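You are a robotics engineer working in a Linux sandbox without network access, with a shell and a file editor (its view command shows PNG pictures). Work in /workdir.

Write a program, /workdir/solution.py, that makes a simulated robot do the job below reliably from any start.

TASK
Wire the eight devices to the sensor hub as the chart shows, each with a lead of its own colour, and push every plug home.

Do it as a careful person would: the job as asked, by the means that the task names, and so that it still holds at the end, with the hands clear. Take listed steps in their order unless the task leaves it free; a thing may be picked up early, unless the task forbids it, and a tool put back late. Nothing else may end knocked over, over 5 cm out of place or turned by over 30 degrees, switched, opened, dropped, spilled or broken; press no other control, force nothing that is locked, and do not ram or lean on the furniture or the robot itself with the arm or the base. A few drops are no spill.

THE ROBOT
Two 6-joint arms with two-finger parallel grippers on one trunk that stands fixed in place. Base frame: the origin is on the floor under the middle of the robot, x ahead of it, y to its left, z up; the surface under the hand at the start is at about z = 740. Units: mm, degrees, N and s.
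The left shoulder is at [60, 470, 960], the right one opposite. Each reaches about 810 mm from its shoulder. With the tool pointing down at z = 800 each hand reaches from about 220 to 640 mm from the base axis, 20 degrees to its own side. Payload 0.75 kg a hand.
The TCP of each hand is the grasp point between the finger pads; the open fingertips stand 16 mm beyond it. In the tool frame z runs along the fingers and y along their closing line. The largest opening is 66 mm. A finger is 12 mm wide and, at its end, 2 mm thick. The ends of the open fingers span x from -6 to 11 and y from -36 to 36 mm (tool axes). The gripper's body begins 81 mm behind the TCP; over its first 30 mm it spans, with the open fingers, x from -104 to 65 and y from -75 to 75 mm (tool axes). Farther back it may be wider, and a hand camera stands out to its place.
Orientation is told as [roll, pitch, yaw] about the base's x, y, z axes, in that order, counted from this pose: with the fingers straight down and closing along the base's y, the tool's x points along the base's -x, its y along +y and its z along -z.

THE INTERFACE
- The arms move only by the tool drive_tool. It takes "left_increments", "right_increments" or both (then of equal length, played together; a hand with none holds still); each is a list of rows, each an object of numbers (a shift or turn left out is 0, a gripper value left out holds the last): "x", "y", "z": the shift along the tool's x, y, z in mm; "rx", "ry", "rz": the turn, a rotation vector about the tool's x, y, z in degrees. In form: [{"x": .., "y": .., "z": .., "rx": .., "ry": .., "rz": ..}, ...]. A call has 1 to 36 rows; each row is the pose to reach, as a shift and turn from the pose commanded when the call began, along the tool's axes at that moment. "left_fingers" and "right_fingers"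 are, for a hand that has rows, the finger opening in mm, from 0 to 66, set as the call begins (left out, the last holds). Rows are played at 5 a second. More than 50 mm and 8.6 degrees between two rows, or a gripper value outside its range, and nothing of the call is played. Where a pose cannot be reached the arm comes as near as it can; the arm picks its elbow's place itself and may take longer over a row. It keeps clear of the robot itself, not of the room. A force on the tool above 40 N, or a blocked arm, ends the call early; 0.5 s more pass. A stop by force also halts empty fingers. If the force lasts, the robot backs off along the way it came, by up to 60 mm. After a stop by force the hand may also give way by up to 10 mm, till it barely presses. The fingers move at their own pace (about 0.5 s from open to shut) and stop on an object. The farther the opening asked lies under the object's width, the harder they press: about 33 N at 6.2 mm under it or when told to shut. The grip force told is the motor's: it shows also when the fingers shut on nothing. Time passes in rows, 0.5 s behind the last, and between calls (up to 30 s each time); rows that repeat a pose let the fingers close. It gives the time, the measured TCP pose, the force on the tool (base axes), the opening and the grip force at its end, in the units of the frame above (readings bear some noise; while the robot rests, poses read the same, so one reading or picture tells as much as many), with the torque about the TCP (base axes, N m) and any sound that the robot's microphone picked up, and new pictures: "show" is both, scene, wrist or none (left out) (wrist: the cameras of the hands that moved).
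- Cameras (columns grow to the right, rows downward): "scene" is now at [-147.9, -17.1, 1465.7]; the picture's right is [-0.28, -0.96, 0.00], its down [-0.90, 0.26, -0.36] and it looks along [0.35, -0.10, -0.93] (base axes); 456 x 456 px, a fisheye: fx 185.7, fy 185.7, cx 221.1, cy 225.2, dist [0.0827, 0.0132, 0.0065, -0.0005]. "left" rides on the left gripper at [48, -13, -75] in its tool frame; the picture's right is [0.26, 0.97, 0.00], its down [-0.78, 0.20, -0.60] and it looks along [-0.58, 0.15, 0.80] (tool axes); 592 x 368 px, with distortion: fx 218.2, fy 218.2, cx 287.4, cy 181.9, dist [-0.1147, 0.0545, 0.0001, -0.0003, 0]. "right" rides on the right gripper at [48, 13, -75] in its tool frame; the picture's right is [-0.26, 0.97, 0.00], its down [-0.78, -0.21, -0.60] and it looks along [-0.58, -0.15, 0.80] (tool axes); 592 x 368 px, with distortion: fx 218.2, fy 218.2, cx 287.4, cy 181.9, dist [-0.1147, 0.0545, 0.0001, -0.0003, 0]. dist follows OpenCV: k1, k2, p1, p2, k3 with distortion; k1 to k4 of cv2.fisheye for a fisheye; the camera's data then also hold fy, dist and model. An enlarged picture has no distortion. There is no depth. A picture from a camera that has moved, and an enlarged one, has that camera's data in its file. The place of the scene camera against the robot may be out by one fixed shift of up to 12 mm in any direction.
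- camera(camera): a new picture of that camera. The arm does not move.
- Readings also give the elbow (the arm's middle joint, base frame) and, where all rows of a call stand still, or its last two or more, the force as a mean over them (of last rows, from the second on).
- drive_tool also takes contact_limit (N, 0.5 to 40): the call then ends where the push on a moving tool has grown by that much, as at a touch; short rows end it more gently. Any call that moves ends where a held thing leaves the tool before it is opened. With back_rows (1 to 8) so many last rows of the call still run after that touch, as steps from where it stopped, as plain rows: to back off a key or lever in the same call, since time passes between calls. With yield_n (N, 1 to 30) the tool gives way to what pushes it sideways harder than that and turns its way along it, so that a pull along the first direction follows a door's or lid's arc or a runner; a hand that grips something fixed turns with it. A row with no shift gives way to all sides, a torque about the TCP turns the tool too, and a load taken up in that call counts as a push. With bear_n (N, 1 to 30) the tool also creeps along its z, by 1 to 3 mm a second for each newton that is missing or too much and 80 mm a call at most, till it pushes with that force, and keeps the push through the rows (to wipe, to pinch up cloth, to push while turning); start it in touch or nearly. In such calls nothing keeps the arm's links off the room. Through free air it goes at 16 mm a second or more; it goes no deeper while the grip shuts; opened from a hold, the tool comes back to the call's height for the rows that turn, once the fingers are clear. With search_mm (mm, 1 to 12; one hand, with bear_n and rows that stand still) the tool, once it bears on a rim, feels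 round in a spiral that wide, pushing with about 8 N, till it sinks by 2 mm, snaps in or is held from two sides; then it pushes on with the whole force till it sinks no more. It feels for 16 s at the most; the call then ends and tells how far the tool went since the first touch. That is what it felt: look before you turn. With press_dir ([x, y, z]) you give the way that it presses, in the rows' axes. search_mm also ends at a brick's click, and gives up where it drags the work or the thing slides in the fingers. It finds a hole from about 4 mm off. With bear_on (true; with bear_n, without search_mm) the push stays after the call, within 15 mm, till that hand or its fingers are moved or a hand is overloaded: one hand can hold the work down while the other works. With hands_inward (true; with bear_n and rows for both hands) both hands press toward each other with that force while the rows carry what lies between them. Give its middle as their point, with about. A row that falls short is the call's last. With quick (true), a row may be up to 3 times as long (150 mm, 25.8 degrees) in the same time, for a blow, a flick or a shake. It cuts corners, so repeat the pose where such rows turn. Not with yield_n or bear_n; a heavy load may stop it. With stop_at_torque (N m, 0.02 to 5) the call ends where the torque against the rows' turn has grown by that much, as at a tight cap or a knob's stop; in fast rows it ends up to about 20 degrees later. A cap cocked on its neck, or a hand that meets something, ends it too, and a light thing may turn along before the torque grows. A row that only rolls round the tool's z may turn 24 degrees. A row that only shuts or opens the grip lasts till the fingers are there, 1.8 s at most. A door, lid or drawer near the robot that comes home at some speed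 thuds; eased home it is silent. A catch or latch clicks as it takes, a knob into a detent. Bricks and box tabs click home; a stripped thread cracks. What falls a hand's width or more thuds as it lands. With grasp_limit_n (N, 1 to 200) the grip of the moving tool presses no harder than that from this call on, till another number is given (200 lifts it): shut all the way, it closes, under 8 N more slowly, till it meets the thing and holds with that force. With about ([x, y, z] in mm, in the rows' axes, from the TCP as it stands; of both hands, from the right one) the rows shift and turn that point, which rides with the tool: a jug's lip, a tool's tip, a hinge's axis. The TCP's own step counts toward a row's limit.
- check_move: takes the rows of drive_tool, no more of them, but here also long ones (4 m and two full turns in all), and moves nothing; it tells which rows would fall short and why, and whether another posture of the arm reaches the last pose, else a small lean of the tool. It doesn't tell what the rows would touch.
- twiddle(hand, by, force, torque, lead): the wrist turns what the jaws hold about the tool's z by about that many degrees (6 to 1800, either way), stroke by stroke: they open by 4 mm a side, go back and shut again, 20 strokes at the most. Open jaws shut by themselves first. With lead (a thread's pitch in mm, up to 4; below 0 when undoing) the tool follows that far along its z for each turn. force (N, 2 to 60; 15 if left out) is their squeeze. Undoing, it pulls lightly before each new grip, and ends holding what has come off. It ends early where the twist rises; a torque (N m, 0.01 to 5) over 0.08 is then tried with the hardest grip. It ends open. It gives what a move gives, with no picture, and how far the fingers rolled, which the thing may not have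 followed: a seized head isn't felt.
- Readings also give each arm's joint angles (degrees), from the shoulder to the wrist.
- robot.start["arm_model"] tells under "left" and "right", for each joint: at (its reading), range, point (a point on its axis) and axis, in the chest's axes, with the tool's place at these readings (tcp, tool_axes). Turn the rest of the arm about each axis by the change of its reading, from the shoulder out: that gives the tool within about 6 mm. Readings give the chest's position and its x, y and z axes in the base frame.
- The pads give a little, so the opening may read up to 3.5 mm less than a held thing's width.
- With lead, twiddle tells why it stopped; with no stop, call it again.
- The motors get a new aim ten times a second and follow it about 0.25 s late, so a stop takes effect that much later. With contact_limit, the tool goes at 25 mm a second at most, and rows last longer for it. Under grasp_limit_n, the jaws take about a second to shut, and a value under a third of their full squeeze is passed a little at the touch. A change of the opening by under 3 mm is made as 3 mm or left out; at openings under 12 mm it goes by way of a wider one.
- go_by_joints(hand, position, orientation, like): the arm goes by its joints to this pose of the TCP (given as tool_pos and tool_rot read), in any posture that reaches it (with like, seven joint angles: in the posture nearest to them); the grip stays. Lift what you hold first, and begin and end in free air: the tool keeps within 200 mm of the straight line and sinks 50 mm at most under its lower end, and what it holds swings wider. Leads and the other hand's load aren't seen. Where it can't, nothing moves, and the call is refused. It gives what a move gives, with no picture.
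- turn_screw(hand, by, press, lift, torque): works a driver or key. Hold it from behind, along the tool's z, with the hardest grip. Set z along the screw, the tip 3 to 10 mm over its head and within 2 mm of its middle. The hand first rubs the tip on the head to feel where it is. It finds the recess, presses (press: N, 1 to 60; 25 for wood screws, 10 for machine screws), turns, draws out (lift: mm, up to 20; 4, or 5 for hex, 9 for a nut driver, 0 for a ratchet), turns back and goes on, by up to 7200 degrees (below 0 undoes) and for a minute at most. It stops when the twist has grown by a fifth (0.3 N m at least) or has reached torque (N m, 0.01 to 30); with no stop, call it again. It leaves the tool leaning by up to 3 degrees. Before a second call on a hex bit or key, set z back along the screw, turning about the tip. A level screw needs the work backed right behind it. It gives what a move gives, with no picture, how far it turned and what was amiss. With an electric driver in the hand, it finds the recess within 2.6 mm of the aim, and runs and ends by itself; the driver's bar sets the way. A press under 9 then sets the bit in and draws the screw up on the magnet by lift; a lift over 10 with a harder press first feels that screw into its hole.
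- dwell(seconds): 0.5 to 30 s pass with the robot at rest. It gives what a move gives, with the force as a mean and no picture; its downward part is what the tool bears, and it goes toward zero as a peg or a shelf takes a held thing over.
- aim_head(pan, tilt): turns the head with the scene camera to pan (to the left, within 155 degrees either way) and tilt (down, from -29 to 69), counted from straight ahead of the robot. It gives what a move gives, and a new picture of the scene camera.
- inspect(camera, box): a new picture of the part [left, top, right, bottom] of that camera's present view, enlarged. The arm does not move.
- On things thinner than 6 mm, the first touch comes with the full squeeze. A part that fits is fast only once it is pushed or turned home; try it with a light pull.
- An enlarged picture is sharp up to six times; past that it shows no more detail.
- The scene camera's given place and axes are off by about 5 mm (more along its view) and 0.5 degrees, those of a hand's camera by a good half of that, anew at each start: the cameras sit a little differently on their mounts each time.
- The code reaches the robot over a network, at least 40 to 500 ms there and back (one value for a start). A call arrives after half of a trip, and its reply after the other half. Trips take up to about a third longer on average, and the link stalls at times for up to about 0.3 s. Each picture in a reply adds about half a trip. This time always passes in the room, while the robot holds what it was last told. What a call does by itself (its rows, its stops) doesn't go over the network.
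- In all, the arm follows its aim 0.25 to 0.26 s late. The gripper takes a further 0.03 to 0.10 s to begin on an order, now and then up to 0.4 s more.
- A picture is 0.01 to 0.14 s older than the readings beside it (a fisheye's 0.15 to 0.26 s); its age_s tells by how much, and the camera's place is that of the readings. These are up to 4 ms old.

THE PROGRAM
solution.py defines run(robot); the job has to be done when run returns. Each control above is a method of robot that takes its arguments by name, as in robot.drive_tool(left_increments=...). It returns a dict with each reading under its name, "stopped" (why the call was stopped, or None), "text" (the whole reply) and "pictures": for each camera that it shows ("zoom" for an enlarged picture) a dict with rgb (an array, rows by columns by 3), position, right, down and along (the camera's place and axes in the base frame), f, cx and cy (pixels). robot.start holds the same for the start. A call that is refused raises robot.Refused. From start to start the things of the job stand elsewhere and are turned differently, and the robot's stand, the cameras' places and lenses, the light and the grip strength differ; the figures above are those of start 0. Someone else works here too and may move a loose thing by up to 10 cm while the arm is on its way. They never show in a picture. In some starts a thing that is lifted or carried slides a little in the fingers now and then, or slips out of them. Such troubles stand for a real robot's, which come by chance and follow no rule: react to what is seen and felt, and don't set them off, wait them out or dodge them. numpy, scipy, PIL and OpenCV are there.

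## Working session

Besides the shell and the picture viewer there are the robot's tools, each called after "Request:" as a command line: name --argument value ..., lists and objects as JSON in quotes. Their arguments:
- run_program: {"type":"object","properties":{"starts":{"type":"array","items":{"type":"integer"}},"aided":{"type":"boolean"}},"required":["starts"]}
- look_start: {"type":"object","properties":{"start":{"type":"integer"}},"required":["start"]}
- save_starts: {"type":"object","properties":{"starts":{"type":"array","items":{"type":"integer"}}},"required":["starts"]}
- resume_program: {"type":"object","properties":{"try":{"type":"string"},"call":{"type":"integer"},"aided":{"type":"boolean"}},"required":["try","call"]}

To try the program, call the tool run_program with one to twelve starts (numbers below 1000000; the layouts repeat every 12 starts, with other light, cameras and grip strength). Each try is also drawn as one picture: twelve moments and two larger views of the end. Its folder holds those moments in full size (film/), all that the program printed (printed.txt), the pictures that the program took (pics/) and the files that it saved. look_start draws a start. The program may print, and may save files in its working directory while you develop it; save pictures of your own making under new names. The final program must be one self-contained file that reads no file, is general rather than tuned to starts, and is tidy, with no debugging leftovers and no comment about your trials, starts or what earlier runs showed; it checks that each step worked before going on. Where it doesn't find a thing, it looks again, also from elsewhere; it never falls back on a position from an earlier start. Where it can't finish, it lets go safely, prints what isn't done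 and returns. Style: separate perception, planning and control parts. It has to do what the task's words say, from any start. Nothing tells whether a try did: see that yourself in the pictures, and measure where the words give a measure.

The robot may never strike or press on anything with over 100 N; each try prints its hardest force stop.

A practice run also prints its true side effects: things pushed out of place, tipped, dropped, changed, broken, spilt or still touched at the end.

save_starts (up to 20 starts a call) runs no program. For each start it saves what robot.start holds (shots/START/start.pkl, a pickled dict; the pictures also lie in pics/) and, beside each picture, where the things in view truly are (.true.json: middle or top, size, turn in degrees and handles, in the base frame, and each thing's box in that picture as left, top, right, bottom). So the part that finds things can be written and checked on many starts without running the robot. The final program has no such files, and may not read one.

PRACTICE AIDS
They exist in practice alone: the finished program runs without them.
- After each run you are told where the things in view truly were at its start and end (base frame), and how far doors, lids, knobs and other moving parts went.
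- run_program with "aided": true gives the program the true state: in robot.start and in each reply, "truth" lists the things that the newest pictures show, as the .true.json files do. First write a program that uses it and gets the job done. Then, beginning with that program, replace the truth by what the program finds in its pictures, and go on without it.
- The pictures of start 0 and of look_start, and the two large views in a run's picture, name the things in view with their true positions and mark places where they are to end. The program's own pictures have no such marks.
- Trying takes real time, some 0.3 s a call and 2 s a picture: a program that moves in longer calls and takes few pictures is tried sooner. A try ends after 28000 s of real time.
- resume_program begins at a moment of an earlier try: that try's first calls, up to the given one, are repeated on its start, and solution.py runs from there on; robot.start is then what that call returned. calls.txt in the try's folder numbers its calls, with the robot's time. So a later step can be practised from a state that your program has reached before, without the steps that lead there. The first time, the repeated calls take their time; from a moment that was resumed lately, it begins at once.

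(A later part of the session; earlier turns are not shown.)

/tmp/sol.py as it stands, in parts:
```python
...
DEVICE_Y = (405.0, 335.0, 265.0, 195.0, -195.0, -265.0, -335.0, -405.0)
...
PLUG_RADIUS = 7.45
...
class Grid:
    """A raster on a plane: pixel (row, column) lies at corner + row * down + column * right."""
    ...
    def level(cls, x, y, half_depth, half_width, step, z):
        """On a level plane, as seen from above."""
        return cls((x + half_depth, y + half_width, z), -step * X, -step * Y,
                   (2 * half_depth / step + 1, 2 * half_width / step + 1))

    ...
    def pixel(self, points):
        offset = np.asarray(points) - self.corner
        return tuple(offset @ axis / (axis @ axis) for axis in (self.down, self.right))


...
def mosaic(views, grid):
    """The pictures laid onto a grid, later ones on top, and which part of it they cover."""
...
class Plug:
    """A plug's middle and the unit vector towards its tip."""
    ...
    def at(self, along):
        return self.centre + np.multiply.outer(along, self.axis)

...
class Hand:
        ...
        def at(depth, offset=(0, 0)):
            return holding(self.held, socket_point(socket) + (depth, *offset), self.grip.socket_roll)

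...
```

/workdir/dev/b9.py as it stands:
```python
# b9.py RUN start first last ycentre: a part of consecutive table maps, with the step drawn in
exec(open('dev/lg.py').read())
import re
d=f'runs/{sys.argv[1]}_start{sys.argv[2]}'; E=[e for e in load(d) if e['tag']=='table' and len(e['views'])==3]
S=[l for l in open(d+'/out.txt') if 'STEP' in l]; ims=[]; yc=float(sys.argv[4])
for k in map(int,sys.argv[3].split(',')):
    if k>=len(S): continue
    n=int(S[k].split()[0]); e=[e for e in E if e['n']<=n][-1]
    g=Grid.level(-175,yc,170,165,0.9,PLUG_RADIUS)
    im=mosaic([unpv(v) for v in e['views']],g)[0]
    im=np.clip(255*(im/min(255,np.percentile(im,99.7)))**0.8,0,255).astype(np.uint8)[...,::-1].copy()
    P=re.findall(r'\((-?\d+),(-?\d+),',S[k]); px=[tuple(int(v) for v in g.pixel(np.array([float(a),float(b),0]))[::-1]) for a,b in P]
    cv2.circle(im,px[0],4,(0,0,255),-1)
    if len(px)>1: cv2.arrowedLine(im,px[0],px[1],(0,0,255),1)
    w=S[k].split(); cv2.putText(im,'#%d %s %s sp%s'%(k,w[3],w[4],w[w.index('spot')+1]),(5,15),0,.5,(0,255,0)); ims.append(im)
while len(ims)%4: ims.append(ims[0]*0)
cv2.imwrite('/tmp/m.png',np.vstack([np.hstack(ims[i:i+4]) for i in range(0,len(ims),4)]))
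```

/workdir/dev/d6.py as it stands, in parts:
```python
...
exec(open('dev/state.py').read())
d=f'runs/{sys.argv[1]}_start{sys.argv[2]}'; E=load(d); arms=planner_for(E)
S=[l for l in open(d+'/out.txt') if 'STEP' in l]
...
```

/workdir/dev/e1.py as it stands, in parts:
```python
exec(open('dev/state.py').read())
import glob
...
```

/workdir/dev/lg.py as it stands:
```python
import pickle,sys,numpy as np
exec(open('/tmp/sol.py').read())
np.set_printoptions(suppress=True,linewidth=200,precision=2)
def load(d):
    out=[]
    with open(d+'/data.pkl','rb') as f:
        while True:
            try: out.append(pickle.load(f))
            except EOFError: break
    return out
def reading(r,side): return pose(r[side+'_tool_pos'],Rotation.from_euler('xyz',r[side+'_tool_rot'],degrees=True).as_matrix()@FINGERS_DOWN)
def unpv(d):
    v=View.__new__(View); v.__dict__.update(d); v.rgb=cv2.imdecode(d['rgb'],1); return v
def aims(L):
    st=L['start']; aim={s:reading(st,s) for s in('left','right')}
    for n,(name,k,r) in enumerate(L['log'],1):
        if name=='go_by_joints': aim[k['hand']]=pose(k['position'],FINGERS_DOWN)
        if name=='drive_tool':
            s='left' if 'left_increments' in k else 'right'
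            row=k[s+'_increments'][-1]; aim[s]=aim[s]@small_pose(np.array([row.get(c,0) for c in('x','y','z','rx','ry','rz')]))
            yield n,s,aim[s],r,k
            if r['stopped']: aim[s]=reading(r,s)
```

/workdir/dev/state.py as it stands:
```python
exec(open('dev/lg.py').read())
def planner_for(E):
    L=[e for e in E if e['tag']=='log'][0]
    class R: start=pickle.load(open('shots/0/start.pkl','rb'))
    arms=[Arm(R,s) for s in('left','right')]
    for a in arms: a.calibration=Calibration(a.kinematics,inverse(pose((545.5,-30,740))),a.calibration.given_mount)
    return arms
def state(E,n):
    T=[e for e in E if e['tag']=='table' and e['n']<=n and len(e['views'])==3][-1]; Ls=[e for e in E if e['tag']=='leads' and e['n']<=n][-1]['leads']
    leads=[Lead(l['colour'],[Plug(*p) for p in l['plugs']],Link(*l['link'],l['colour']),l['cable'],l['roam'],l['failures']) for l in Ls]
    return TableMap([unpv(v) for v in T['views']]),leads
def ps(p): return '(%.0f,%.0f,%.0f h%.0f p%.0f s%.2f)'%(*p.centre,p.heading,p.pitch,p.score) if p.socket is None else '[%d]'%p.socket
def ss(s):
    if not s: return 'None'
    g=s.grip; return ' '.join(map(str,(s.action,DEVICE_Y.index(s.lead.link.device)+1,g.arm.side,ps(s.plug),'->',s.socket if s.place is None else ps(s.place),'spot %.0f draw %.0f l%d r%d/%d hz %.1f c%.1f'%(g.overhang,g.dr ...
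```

```bash
cd /workdir; python dev/b9.py 035 82 0,1,2,3,4,5,6,21,22,25,26,27 370; cp /tmp/m.png /tmp/m1.png; python dev/b9.py 035 82 8,9,10,11,18,19,23,24,27,28,29,30 -370
```

```text
(no output)
```

View /tmp/m1.png

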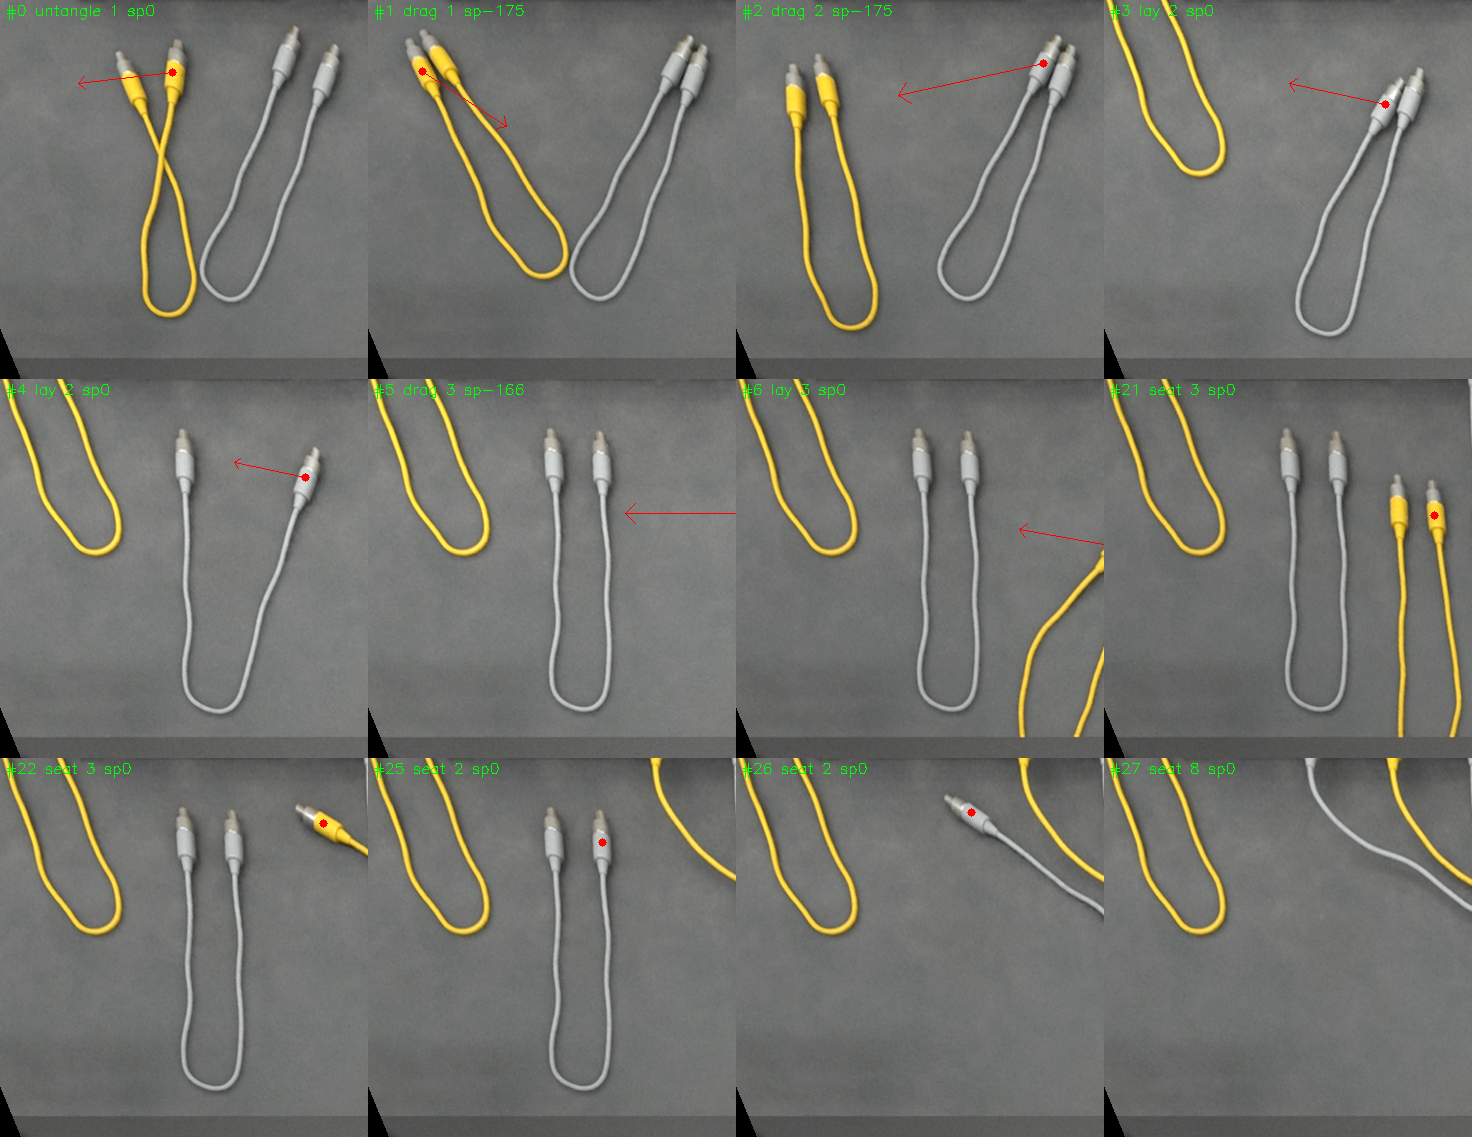

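View /tmp/m.png

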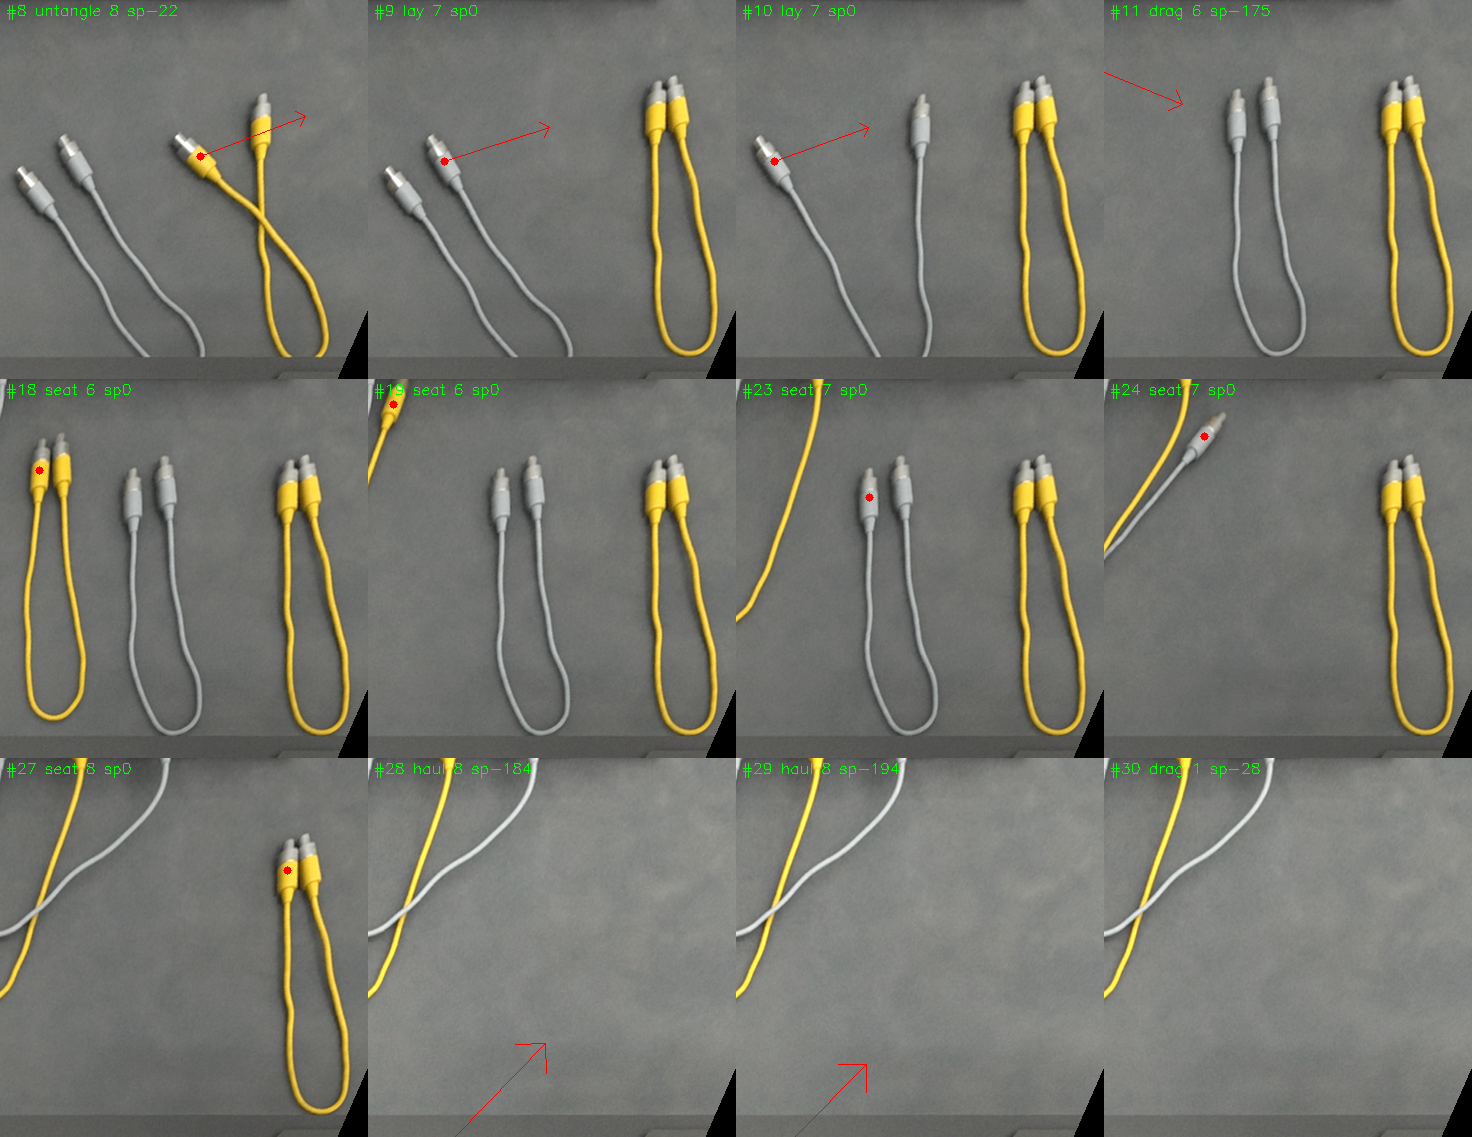

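View /workdir/runs/035_start82/film.png

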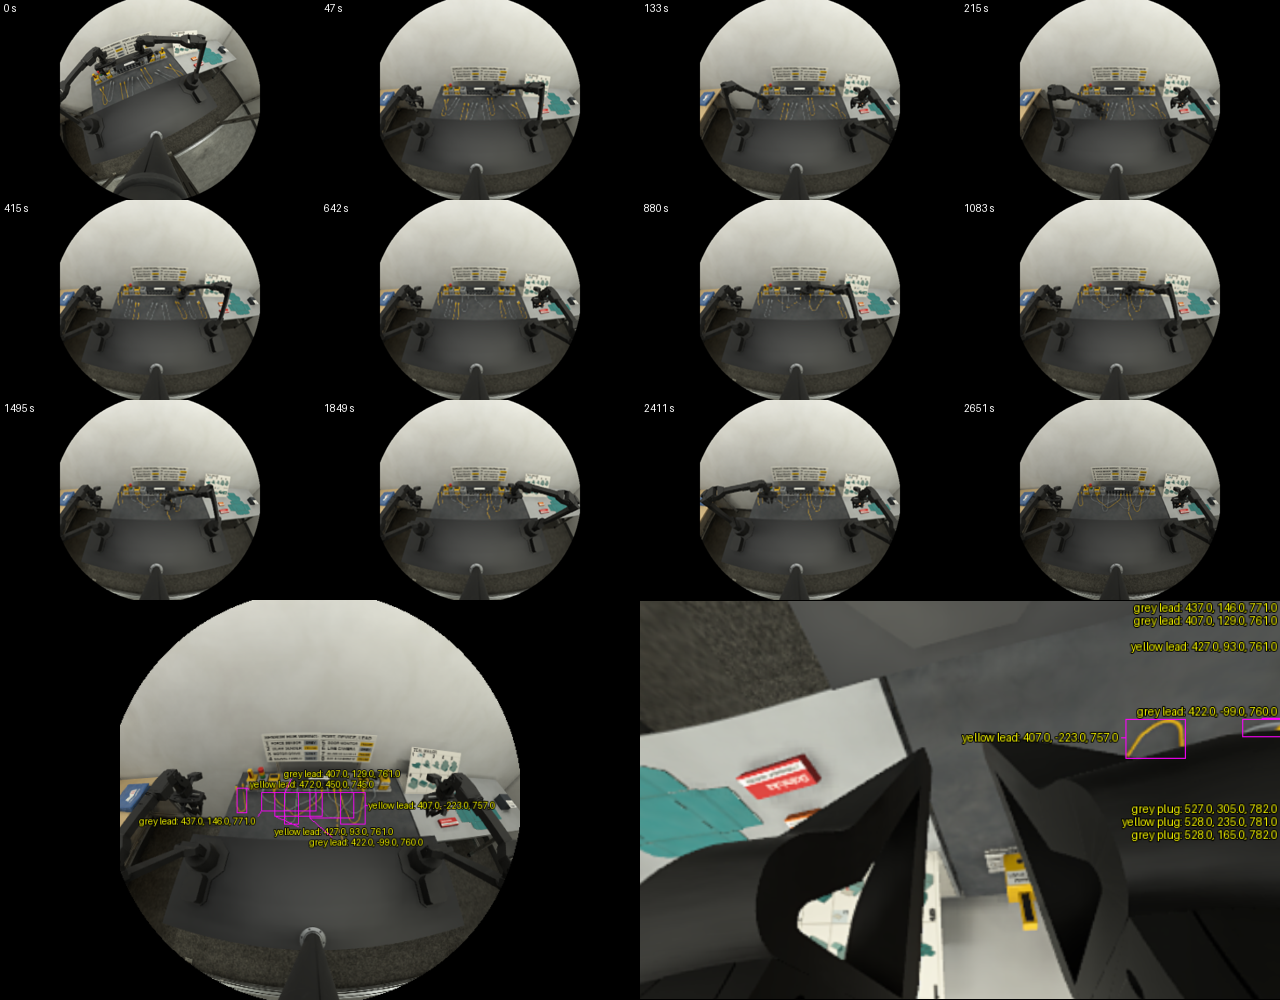

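```bash
cd /workdir; awk '$1>=82 && $1<=98' runs/035_start82/out.txt | cut -c1-170; awk '$1>=659 && $1<=712' runs/035_start82/out.txt | grep -v 'fit\|press' | cut -c1-150; ls runs/035_start82/pics | sed -n '1,3p'; ls runs/035_start82/pics | wc -l
```

```text
82 119s leads 1:(-84,454,7 h11 s0.84) (-92,482,7 h2 s0.80) | 2:(-72,242,7 h-21 s0.86) (-62,258,7 h-28 s0.75) | 3:(-126,172,7 h-1 s0.81) (-130,125,7 h-2 s0.81) | 4:(-128,3
82 119s STEP drag 2 left (-62,258,7 h-28 s0.75) -> (-91,389,7 h6 s1.00) spot -175 draw 0 lean 0 roll 0/0 hazard 0.0 cost 0.0
83 126s     move [-217.48  341.09   74.  ] miss [-0.17 -1.35  1.75] F [1.5 0.3 4.1] trim [ 0.07 -0.19 -0.42] j4 39
84 127s     move [-217.48  341.09   36.  ] miss [ 0.16  0.15 -0.9 ] F [ 1.6 -0.8  3.7] trim [ 0.04 -0.03 -0.49] j4 32
85 128s     move [-217.48  341.09   28.  ] miss [0.09 0.01 1.71] F [-0.6  0.3  3. ] trim [ 0.04 -0.03 -0.49] j4 30
86 129s     move [-217.48  341.09   24.  ] miss [-0.09 -0.17  1.42] F [1.  0.  3.9] trim [ 0.04 -0.03 -0.49] j4 29
87 130s     move [-217.48  341.09   20.  ] miss [-0.36  0.03  1.43] F [0.3 0.6 3.7] trim [ 0.04 -0.03 -0.49] j4 29
88 131s     move [-217.48  341.09   16.  ] miss [-0.24 -0.29  0.13] F [-0.6 -0.1  8.3] trim [ 0.04 -0.03 -0.49] j4 28
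90 134s   width 3.6 6.7
91 137s     move [-266.34  369.48   28.  ] miss [-2.12  2.    0.11] F [ 4.4 -1.7 -5.9] trim [ 0.04 -0.03 -0.49] j4 24
94 142s     move [-264.27  367.36   97.98] miss [-0.43  0.94 -0.37] F [-0.4 -1.5 -5.2] trim [ 0.04 -0.03 -0.49] j4 40
98 143s leads 1:(-84,454,7 h11 s0.00) (-92,482,7 h2 s0.00) ? | 2:(-92,258,7 h-20 s0.81) (-99,282,7 h-28 s0.69) | 3:(-126,172,7 h-1 s0.81) (-129,125,7 h-2 s0.80) | 4:(-128
98 143s STEP lay 2 left (-99,282,7 h-28 s0.69) -> (-80,368,7 h3 s1.00) spot 0 draw 0 lean 18 roll 0/0 hazard 0.8 cost 1.7
659 1043s leads 1:(-84,454,7 h11 s0.00) (-92,482,7 h2 s0.00) ? | 8:(-106,-464,7 h-0 s0.84) (-100,-484,7 h9 s0.80)
659 1043s STEP seat 8 right (-106,-464,7 h-0 s0.84) -> -90.0 spot 0 draw 0 lean 16 roll 0/8 hazard 1.0 cost 2.6
660 1058s     move [-127.05 -462.26   73.89] miss [ 2.46 -0.84 -0.56] F [-6.7  0.2  3.3] trim [-0.2  -0.18 -0.5 ] j4 24
662 1060s     move [-118.21 -460.74   37.36] miss [-0.36  0.53  1.14] F [-6.3  1.   3.8] trim [-0.14 -0.37 -0.39] j4 18
663 1061s     move [-116.01 -460.76   29.67] miss [-0.62  0.38 -0.3 ] F [-6.3  0.4  3.8] trim [-0.14 -0.37 -0.39] j4 17
664 1062s     move [-114.9  -460.77   25.83] miss [-0.12  0.26 -0.52] F [-6.2  0.2  4.7] trim [-0.14 -0.37 -0.39] j4 17
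665 1063s     move [-113.8  -460.78   21.98] miss [ 0.17  0.07 -0.07] F [-6.2  0.8  4.5] trim [-0.14 -0.37 -0.39] j4 16
666 1064s     move [-112.7  -460.79   18.14] miss [-0.51  0.01 -0.28] F [-6.4  0.9  3.8] trim [-0.14 -0.37 -0.39] j4 16
667 1065s     move [-112.15 -460.8    16.21] miss [-0.53 -0.22 -0.28] F [-6.2  1.3  5.1] trim [-0.14 -0.37 -0.39] j4 15
668 1066s     move [-111.6  -460.8    14.29] miss [-0.3  -0.26 -2.01] F [-8.8  0.1 10.9] trim [-0.14 -0.37 -0.39] j4 15
669 1067s   width 13.5 32.6
670 1070s     move [-132.93 -460.58   88.69] miss [-0.05  0.11 -0.96] F [ 8.1  0.  -5.1] trim [-0.14 -0.37 -0.39] j4 26
672 1079s     move [-46.68 -91.26  51.  ] miss [ 0.79  0.4  -0.21] F [-10.9  -5.7   2.3] trim [-0.16 -0.27 -0.53] j4 43
673 1079s   hole [0.51 0.52] tip [-16.61   0.44   0.17]
673 1079s   held dlean -0.4 [ 0.78  1.04 -1.58]
674 1081s     move [-39.81 -91.73  51.7 ] miss [-0.51  0.1   0.75] F [-10.7  -6.4   1.9] trim [-0.13 -0.38 -0.44] j4 44
675 1082s     move [-35.81 -91.73  51.7 ] miss [1.18 0.03 0.66] F [-10.6  -6.8   2.3] trim [-0.18 -0.35 -0.57] j4 44
676 1083s     move [-33.31 -91.73  51.7 ] miss [-0.54 -0.51  0.16] F [-10.   -5.7   1.3] trim [-0.18 -0.44 -0.44] j4 45
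679 1088s    ! ['heard: snap'] None
683 1093s     move [ -39.16 -102.29  118.43] miss [-0.42  1.86 -1.59] F [12.2  8.1 -3. ] trim [-0.18 -0.44 -0.44] j4 52
683 1093s SEATED
687 1096s leads 1:(-78,-98,7 h-179 s0.57) (-300,-118,7 h-161 s0.59) | 8:[-90] (-100,-484,7 h9 s0.00) ?
687 1096s CLOSER -380.0
688 1103s     move [-272. -380.  215.] miss [ 0.33  1.51 -0.33] F [-5.7 -3.6 -1.7] trim [-0.18 -0.44 -0.44] j4 71
690 1105s     move [-186. -380.  230.] miss [ 2.22  0.23 -1.88] F [-6.1 -0.4 -1.1] trim [-0.18 -0.44 -0.44] j4 57
692 1106s leads 1:(-78,-98,7 h-179 s0.57) (-300,-118,7 h-161 s0.59) | 8:[-90] (-100,-484,7 h9 s0.00) ?
692 1106s CLOSER -247.5
693 1114s     move [-272.  -247.5  215. ] miss [-0.82 -2.29 -2.82] F [-4.5 -5.8 -1.7] trim [-0.18 -0.44 -0.44] j4 70
695 1116s     move [-186.  -247.5  230. ] miss [ 1.27 -0.63 -2.54] F [-6.5 -2.9 -1.7] trim [-0.18 -0.44 -0.44] j4 61
697 1118s leads 1:(-78,-98,7 h-179 s0.57) (-300,-118,7 h-161 s0.59) | 8:[-90] (-100,-484,7 h9 s0.00) ?
697 1118s STEP haul 8 right (-454,-179,7 h-158 s0.00) -> (-262,-365,7 h-158 s1.00) spot -184 draw 0 lean 0 roll 0/0 hazard 4.0 cost 12.4
698 1129s     move [-285.49 -111.22   74.  ] miss [-0.62  0.49 -2.19] F [0.9 0.5 4.6] trim [-0.1  -0.14 -0.55] j4 49
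699 1130s     move [-285.49 -111.22   36.  ] miss [-0.5  -1.95  0.64] F [2.6 0.6 3.7] trim [-0.17 -0.35 -0.28] j4 43
700 1131s     move [-285.49 -111.22   28.  ] miss [-0.82  0.12 -0.52] F [-0.1  1.3  3.7] trim [-0.17 -0.35 -0.28] j4 42
701 1132s     move [-285.49 -111.22   24.  ] miss [-0.34  1.08  0.  ] F [-1.5  1.   2.6] trim [-0.17 -0.35 -0.28] j4 41
702 1133s     move [-285.49 -111.22   20.  ] miss [-0.55  0.92  0.1 ] F [0.4 1.2 3.1] trim [-0.17 -0.35 -0.28] j4 40
703 1134s     move [-285.49 -111.22   16.  ] miss [-0.69  1.09 -0.18] F [0.4 2.  3.3] trim [-0.17 -0.35 -0.28] j4 40
704 1135s     move [-285.49 -111.22   14.  ] miss [-0.57  0.98 -0.98] F [0.4 1.1 6.5] trim [-0.17 -0.35 -0.28] j4 40
705 1136s     move [-285.49 -111.22   12.  ] miss [-0.55  0.95 -2.89] F [-0.6  0.  10.7] trim [-0.17 -0.35 -0.28] j4 39
706 1137s TROUBLE the fingers missed a plug
709 1142s     move [-283.48 -112.78   85.64] miss [-0.47  0.36 -0.86] F [ 0.1 -0.9 -6.3] trim [-0.17 -0.35 -0.28] j4 50
000_left.json
000_left.png
000_right.json
798
```

```bash
cd /workdir; cat > dev/e2.py <<'E'
# e2.py RUN START call,call.. ycentre halfwidth [step]: maps with the tracked plugs and cables drawn
exec(open('dev/state.py').read())
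d=f'runs/{sys.argv[1]}_start{sys.argv[2]}'; E=load(d); ims=[]; yc,hw=float(sys.argv[4]),float(sys.argv[5]); st=float(sys.argv[6]) if len(sys.argv)>6 else 0.9
for n in map(int,sys.argv[3].split(',')):
    T=[e for e in E if e['tag']=='table' and e['n']<=n and len(e['views'])==3][-1]; Ls=[e for e in E if e['tag']=='leads' and e['n']<=n][-1]['leads']
    g=Grid.level(-160,yc,190,hw,st,PLUG_RADIUS); im=mosaic([unpv(v) for v in T['views']],g)[0]
    im=np.clip(255*(im/min(255,np.percentile(im,99.7)))**0.8,0,255).astype(np.uint8)[...,::-1].copy()
    P=lambda q:tuple(int(v) for v in g.pixel(q)[::-1])
    for l in Ls:
        k=DEVICE_Y.index(l['link'][0])+1
        for p in map(lambda p:Plug(*p),l['plugs']):
            if p.socket is None:
                cv2.arrowedLine(im,P(p.centre),P(p.at(20)),(0,0,255) if p.score else (255,0,0),1,tipLength=.3); cv2.putText(im,str(k),P(p.centre+8*Y),0,.45,(0,0,255))
        if l['cable'] is not None and any(p[3] is None for p in l['plugs']):
            for q in l['cable'][::2]: im[P(q)[1]%im.shape[0],P(q)[0]%im.shape[1]]=(255,0,255)
    cv2.putText(im,str(n),(5,15),0,.5,(0,255,0)); ims.append(im)
c=max(1,min(len(ims),1700//ims[0].shape[1]))
while len(ims)%c: ims.append(ims[0]*0)
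cv2.imwrite('/tmp/m.png',np.vstack([np.hstack(ims[i:i+c]) for i in range(0,len(ims),c)]))
E
python dev/e2.py 035 82 687,697,753,805,1130,1383 -120 220
```

```text
(no output)
```

View /tmp/m.png

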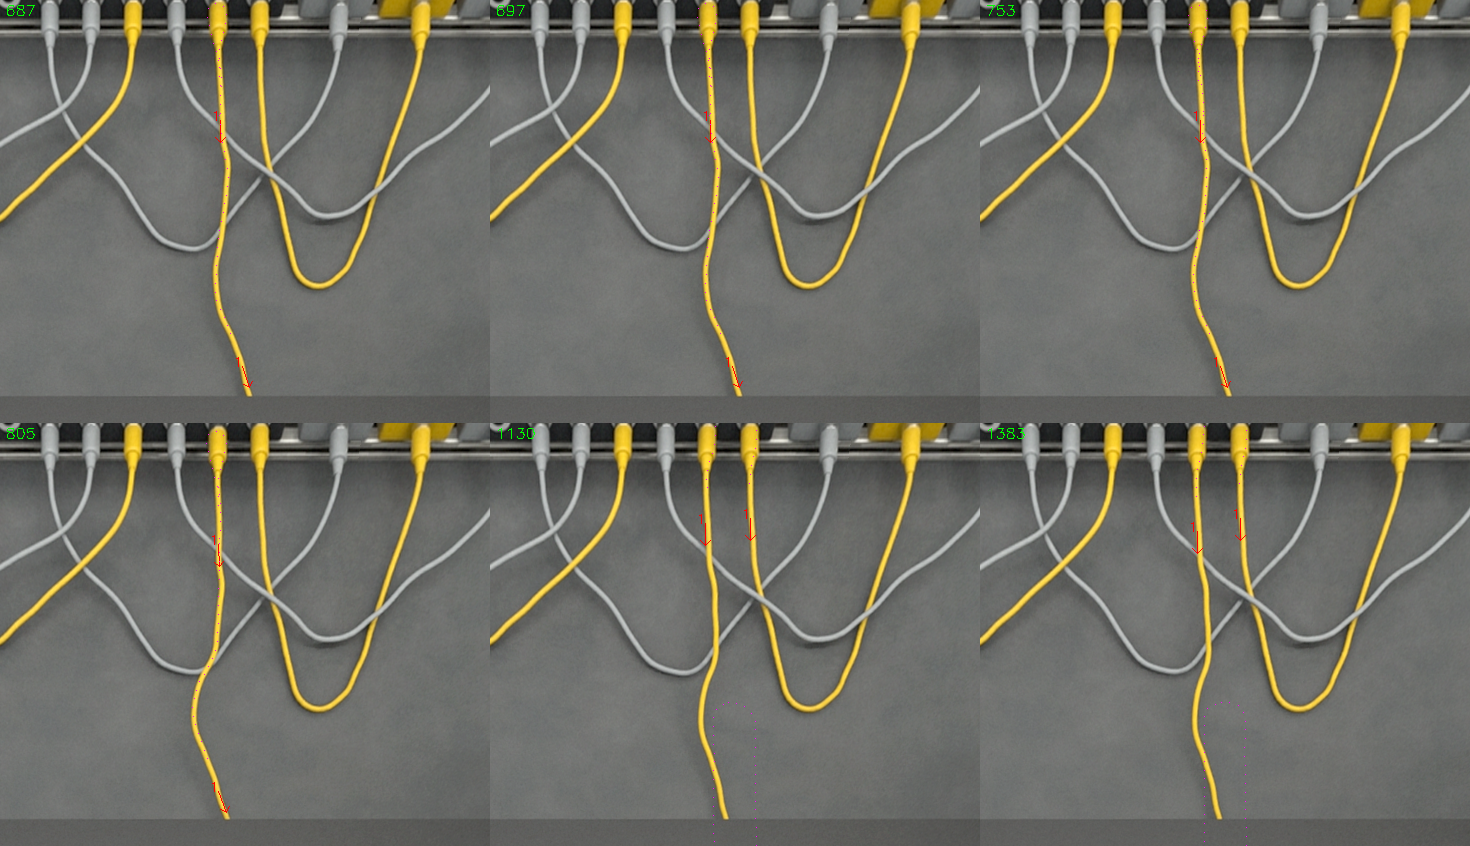

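```bash
cd /workdir; ls runs/035_start82/pics | grep -E '^(69[0-9]|71[0-9]|72[0-9]|97[0-9]|98[0-9])_' | grep png; python - <<'E'
import cv2,numpy as np,glob
fs=[f for n in (694,696,715,717,720,722) for f in glob.glob(f'/workdir/runs/035_start82/pics/{n}_*.png')]
print(fs)
ims=[cv2.resize(cv2.imread(f),(780,420)) for f in fs][:6]
while len(ims)%2: ims.append(ims[0]*0)
cv2.imwrite('/tmp/m.png',np.vstack([np.hstack(ims[i:i+2]) for i in range(0,len(ims),2)]))
E
```

```text
699_zoom.png
711_zoom.png
713_zoom.png
714_zoom.png
715_zoom.png
717_zoom.png
729_zoom.png
970_zoom.png
971_zoom.png
972_zoom.png
974_zoom.png
976_zoom.png
980_zoom.png
982_zoom.png
984_zoom.png
985_zoom.png
986_zoom.png
988_zoom.png
['/workdir/runs/035_start82/pics/715_zoom.png', '/workdir/runs/035_start82/pics/717_zoom.png']
```

View /tmp/m.png

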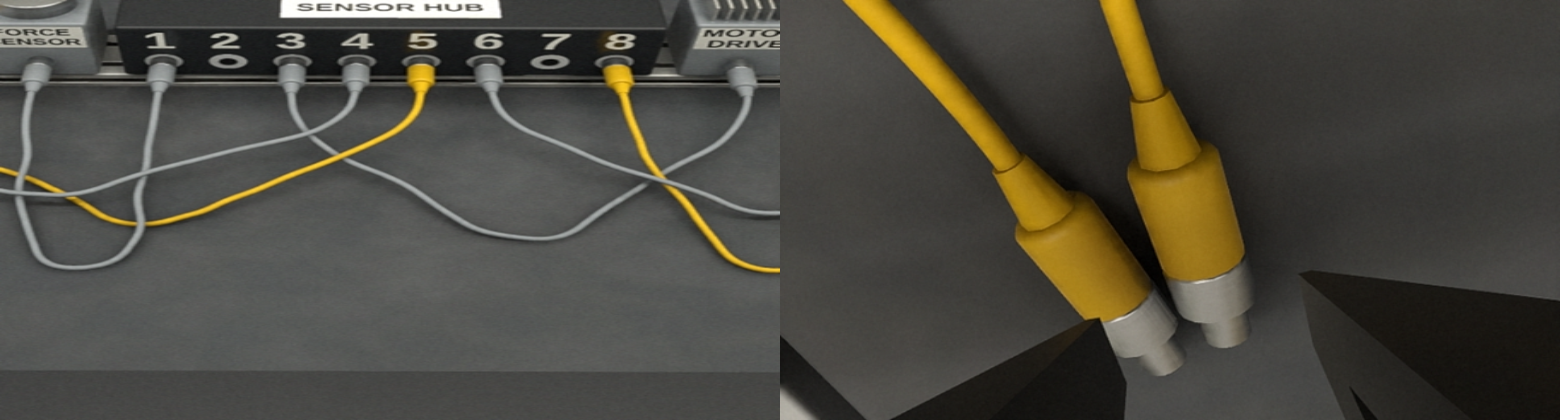

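```bash
cd /workdir; cat > dev/e3.py <<'E'
# e3.py RUN START call,call: the hand's overview pictures at these calls
exec(open('dev/state.py').read())
d=f'runs/{sys.argv[1]}_start{sys.argv[2]}'; E=load(d); ims=[]
for n in map(int,sys.argv[3].split(',')):
    T=[e for e in E if e['tag']=='table' and e['n']<=n and len(e['views'])==2][-1]
    ims.append(np.hstack([cv2.resize(unpv(v).rgb.astype(np.uint8)[...,::-1],(780,400)) for v in T['views']]))
cv2.imwrite('/tmp/m.png',np.vstack(ims))
E
python dev/e3.py 035 82 697,718,973
```

```text
(no output)
```

View /tmp/m.png

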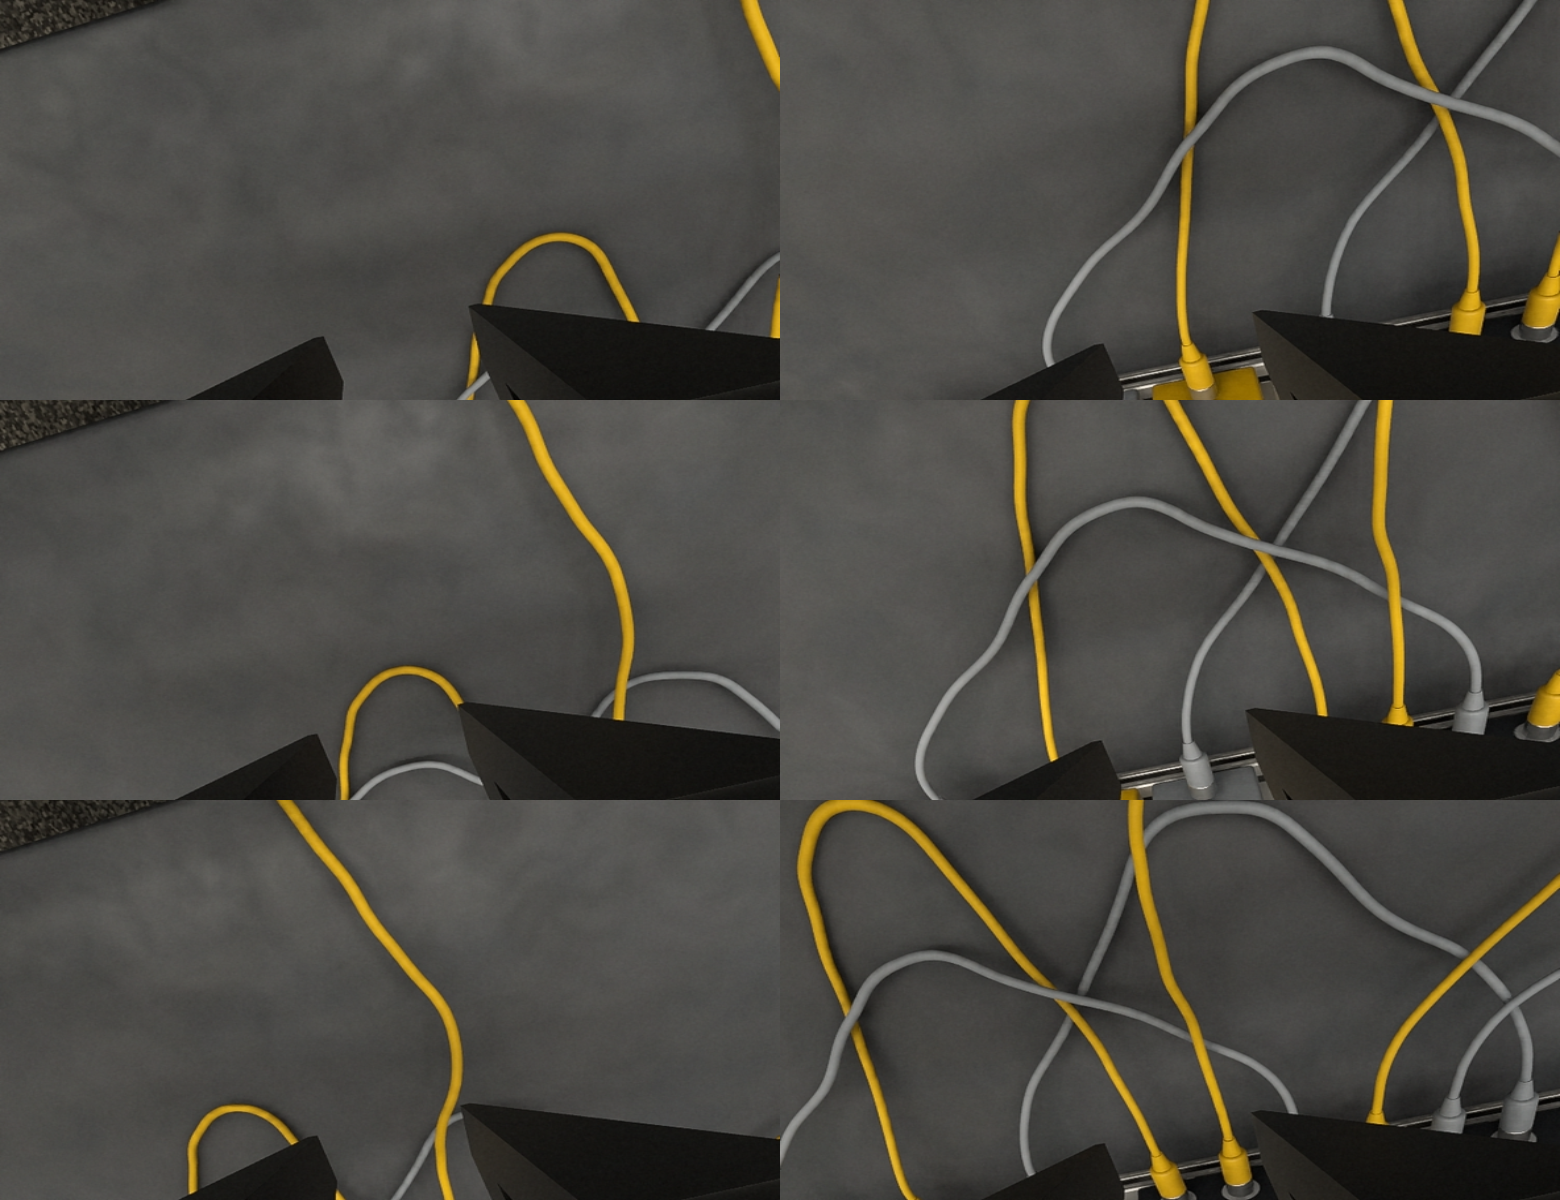

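```bash
cd /workdir; python dev/b9.py 035 88 0,1,3,4,5,10,11,27,30,31,32,33 290
```

```text
Traceback (most recent call last):
  File "/workdir/dev/b9.py", line 13, in <module>
    cv2.circle(im,px[0],4,(0,0,255),-1)
                  ~~^^^
IndexError: list index out of range
```

View /tmp/m.png

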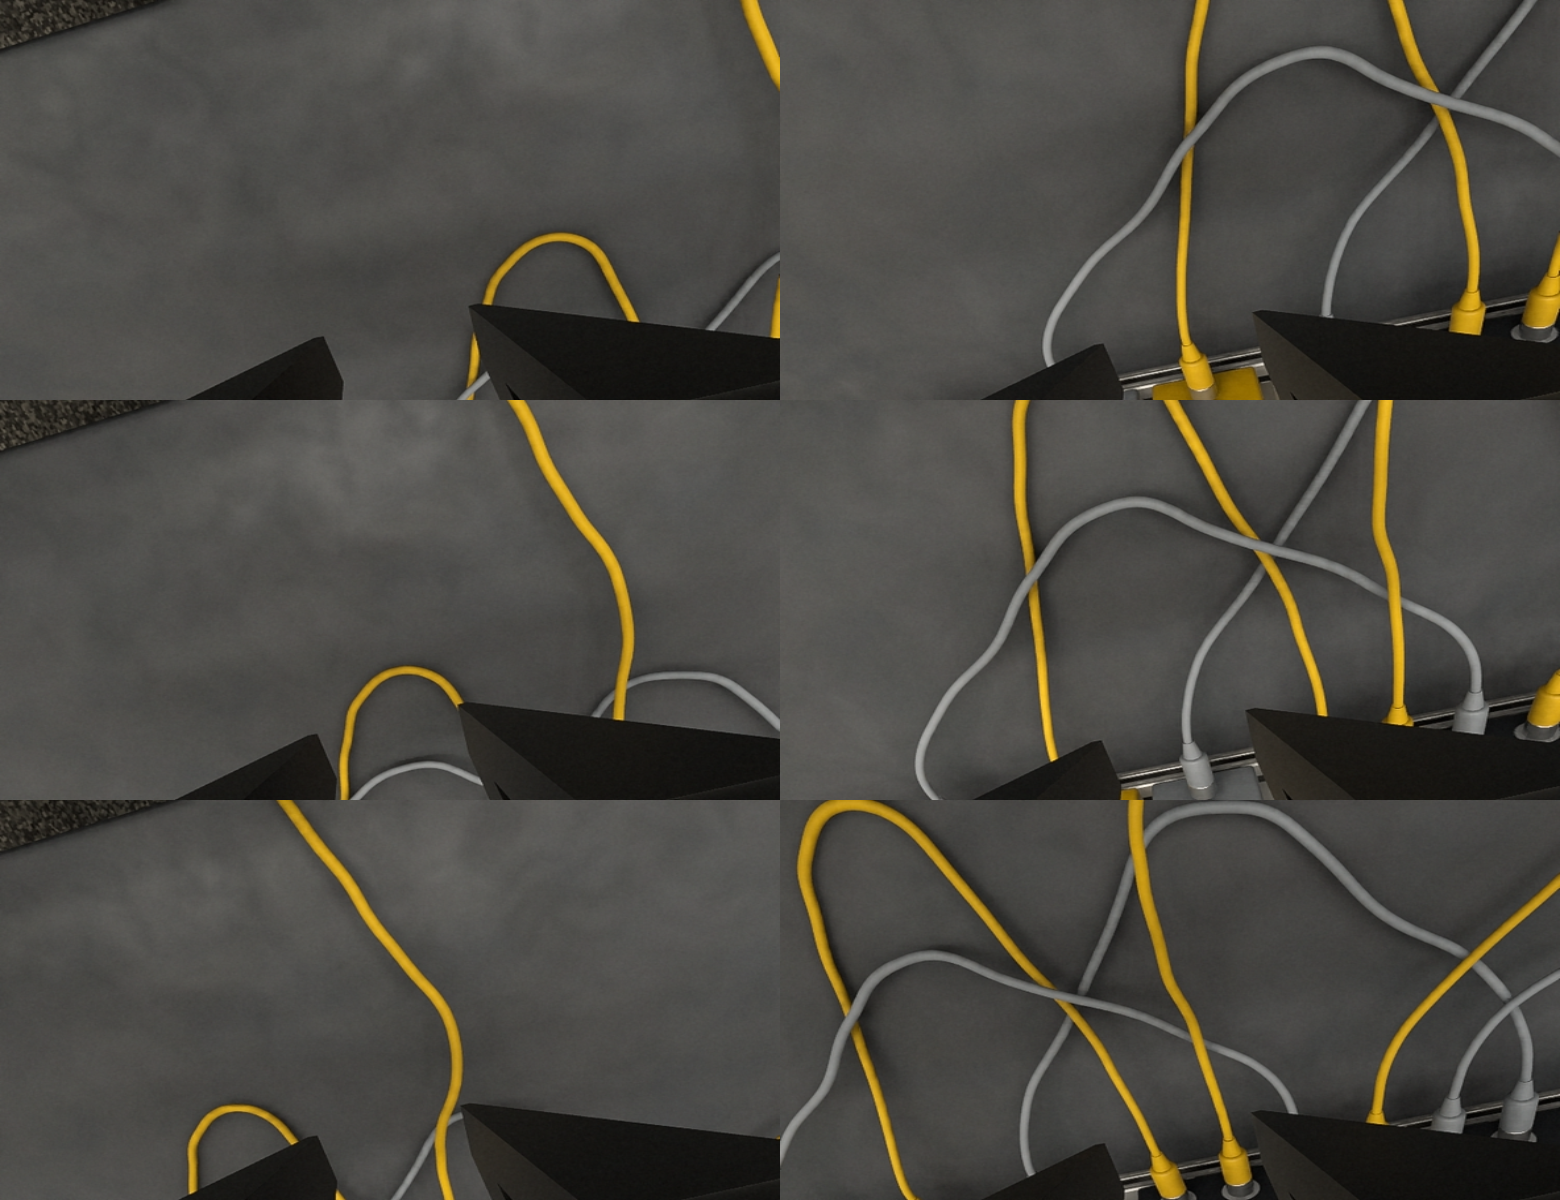

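```bash
cd /workdir; sed -i 's/^    cv2.circle(im,px\[0\]/    if px: cv2.circle(im,px[0]/' dev/b9.py; python dev/b9.py 035 88 0,1,3,4,5,10,11,27,30,31,32,33 290
```

```text
(no output)
```

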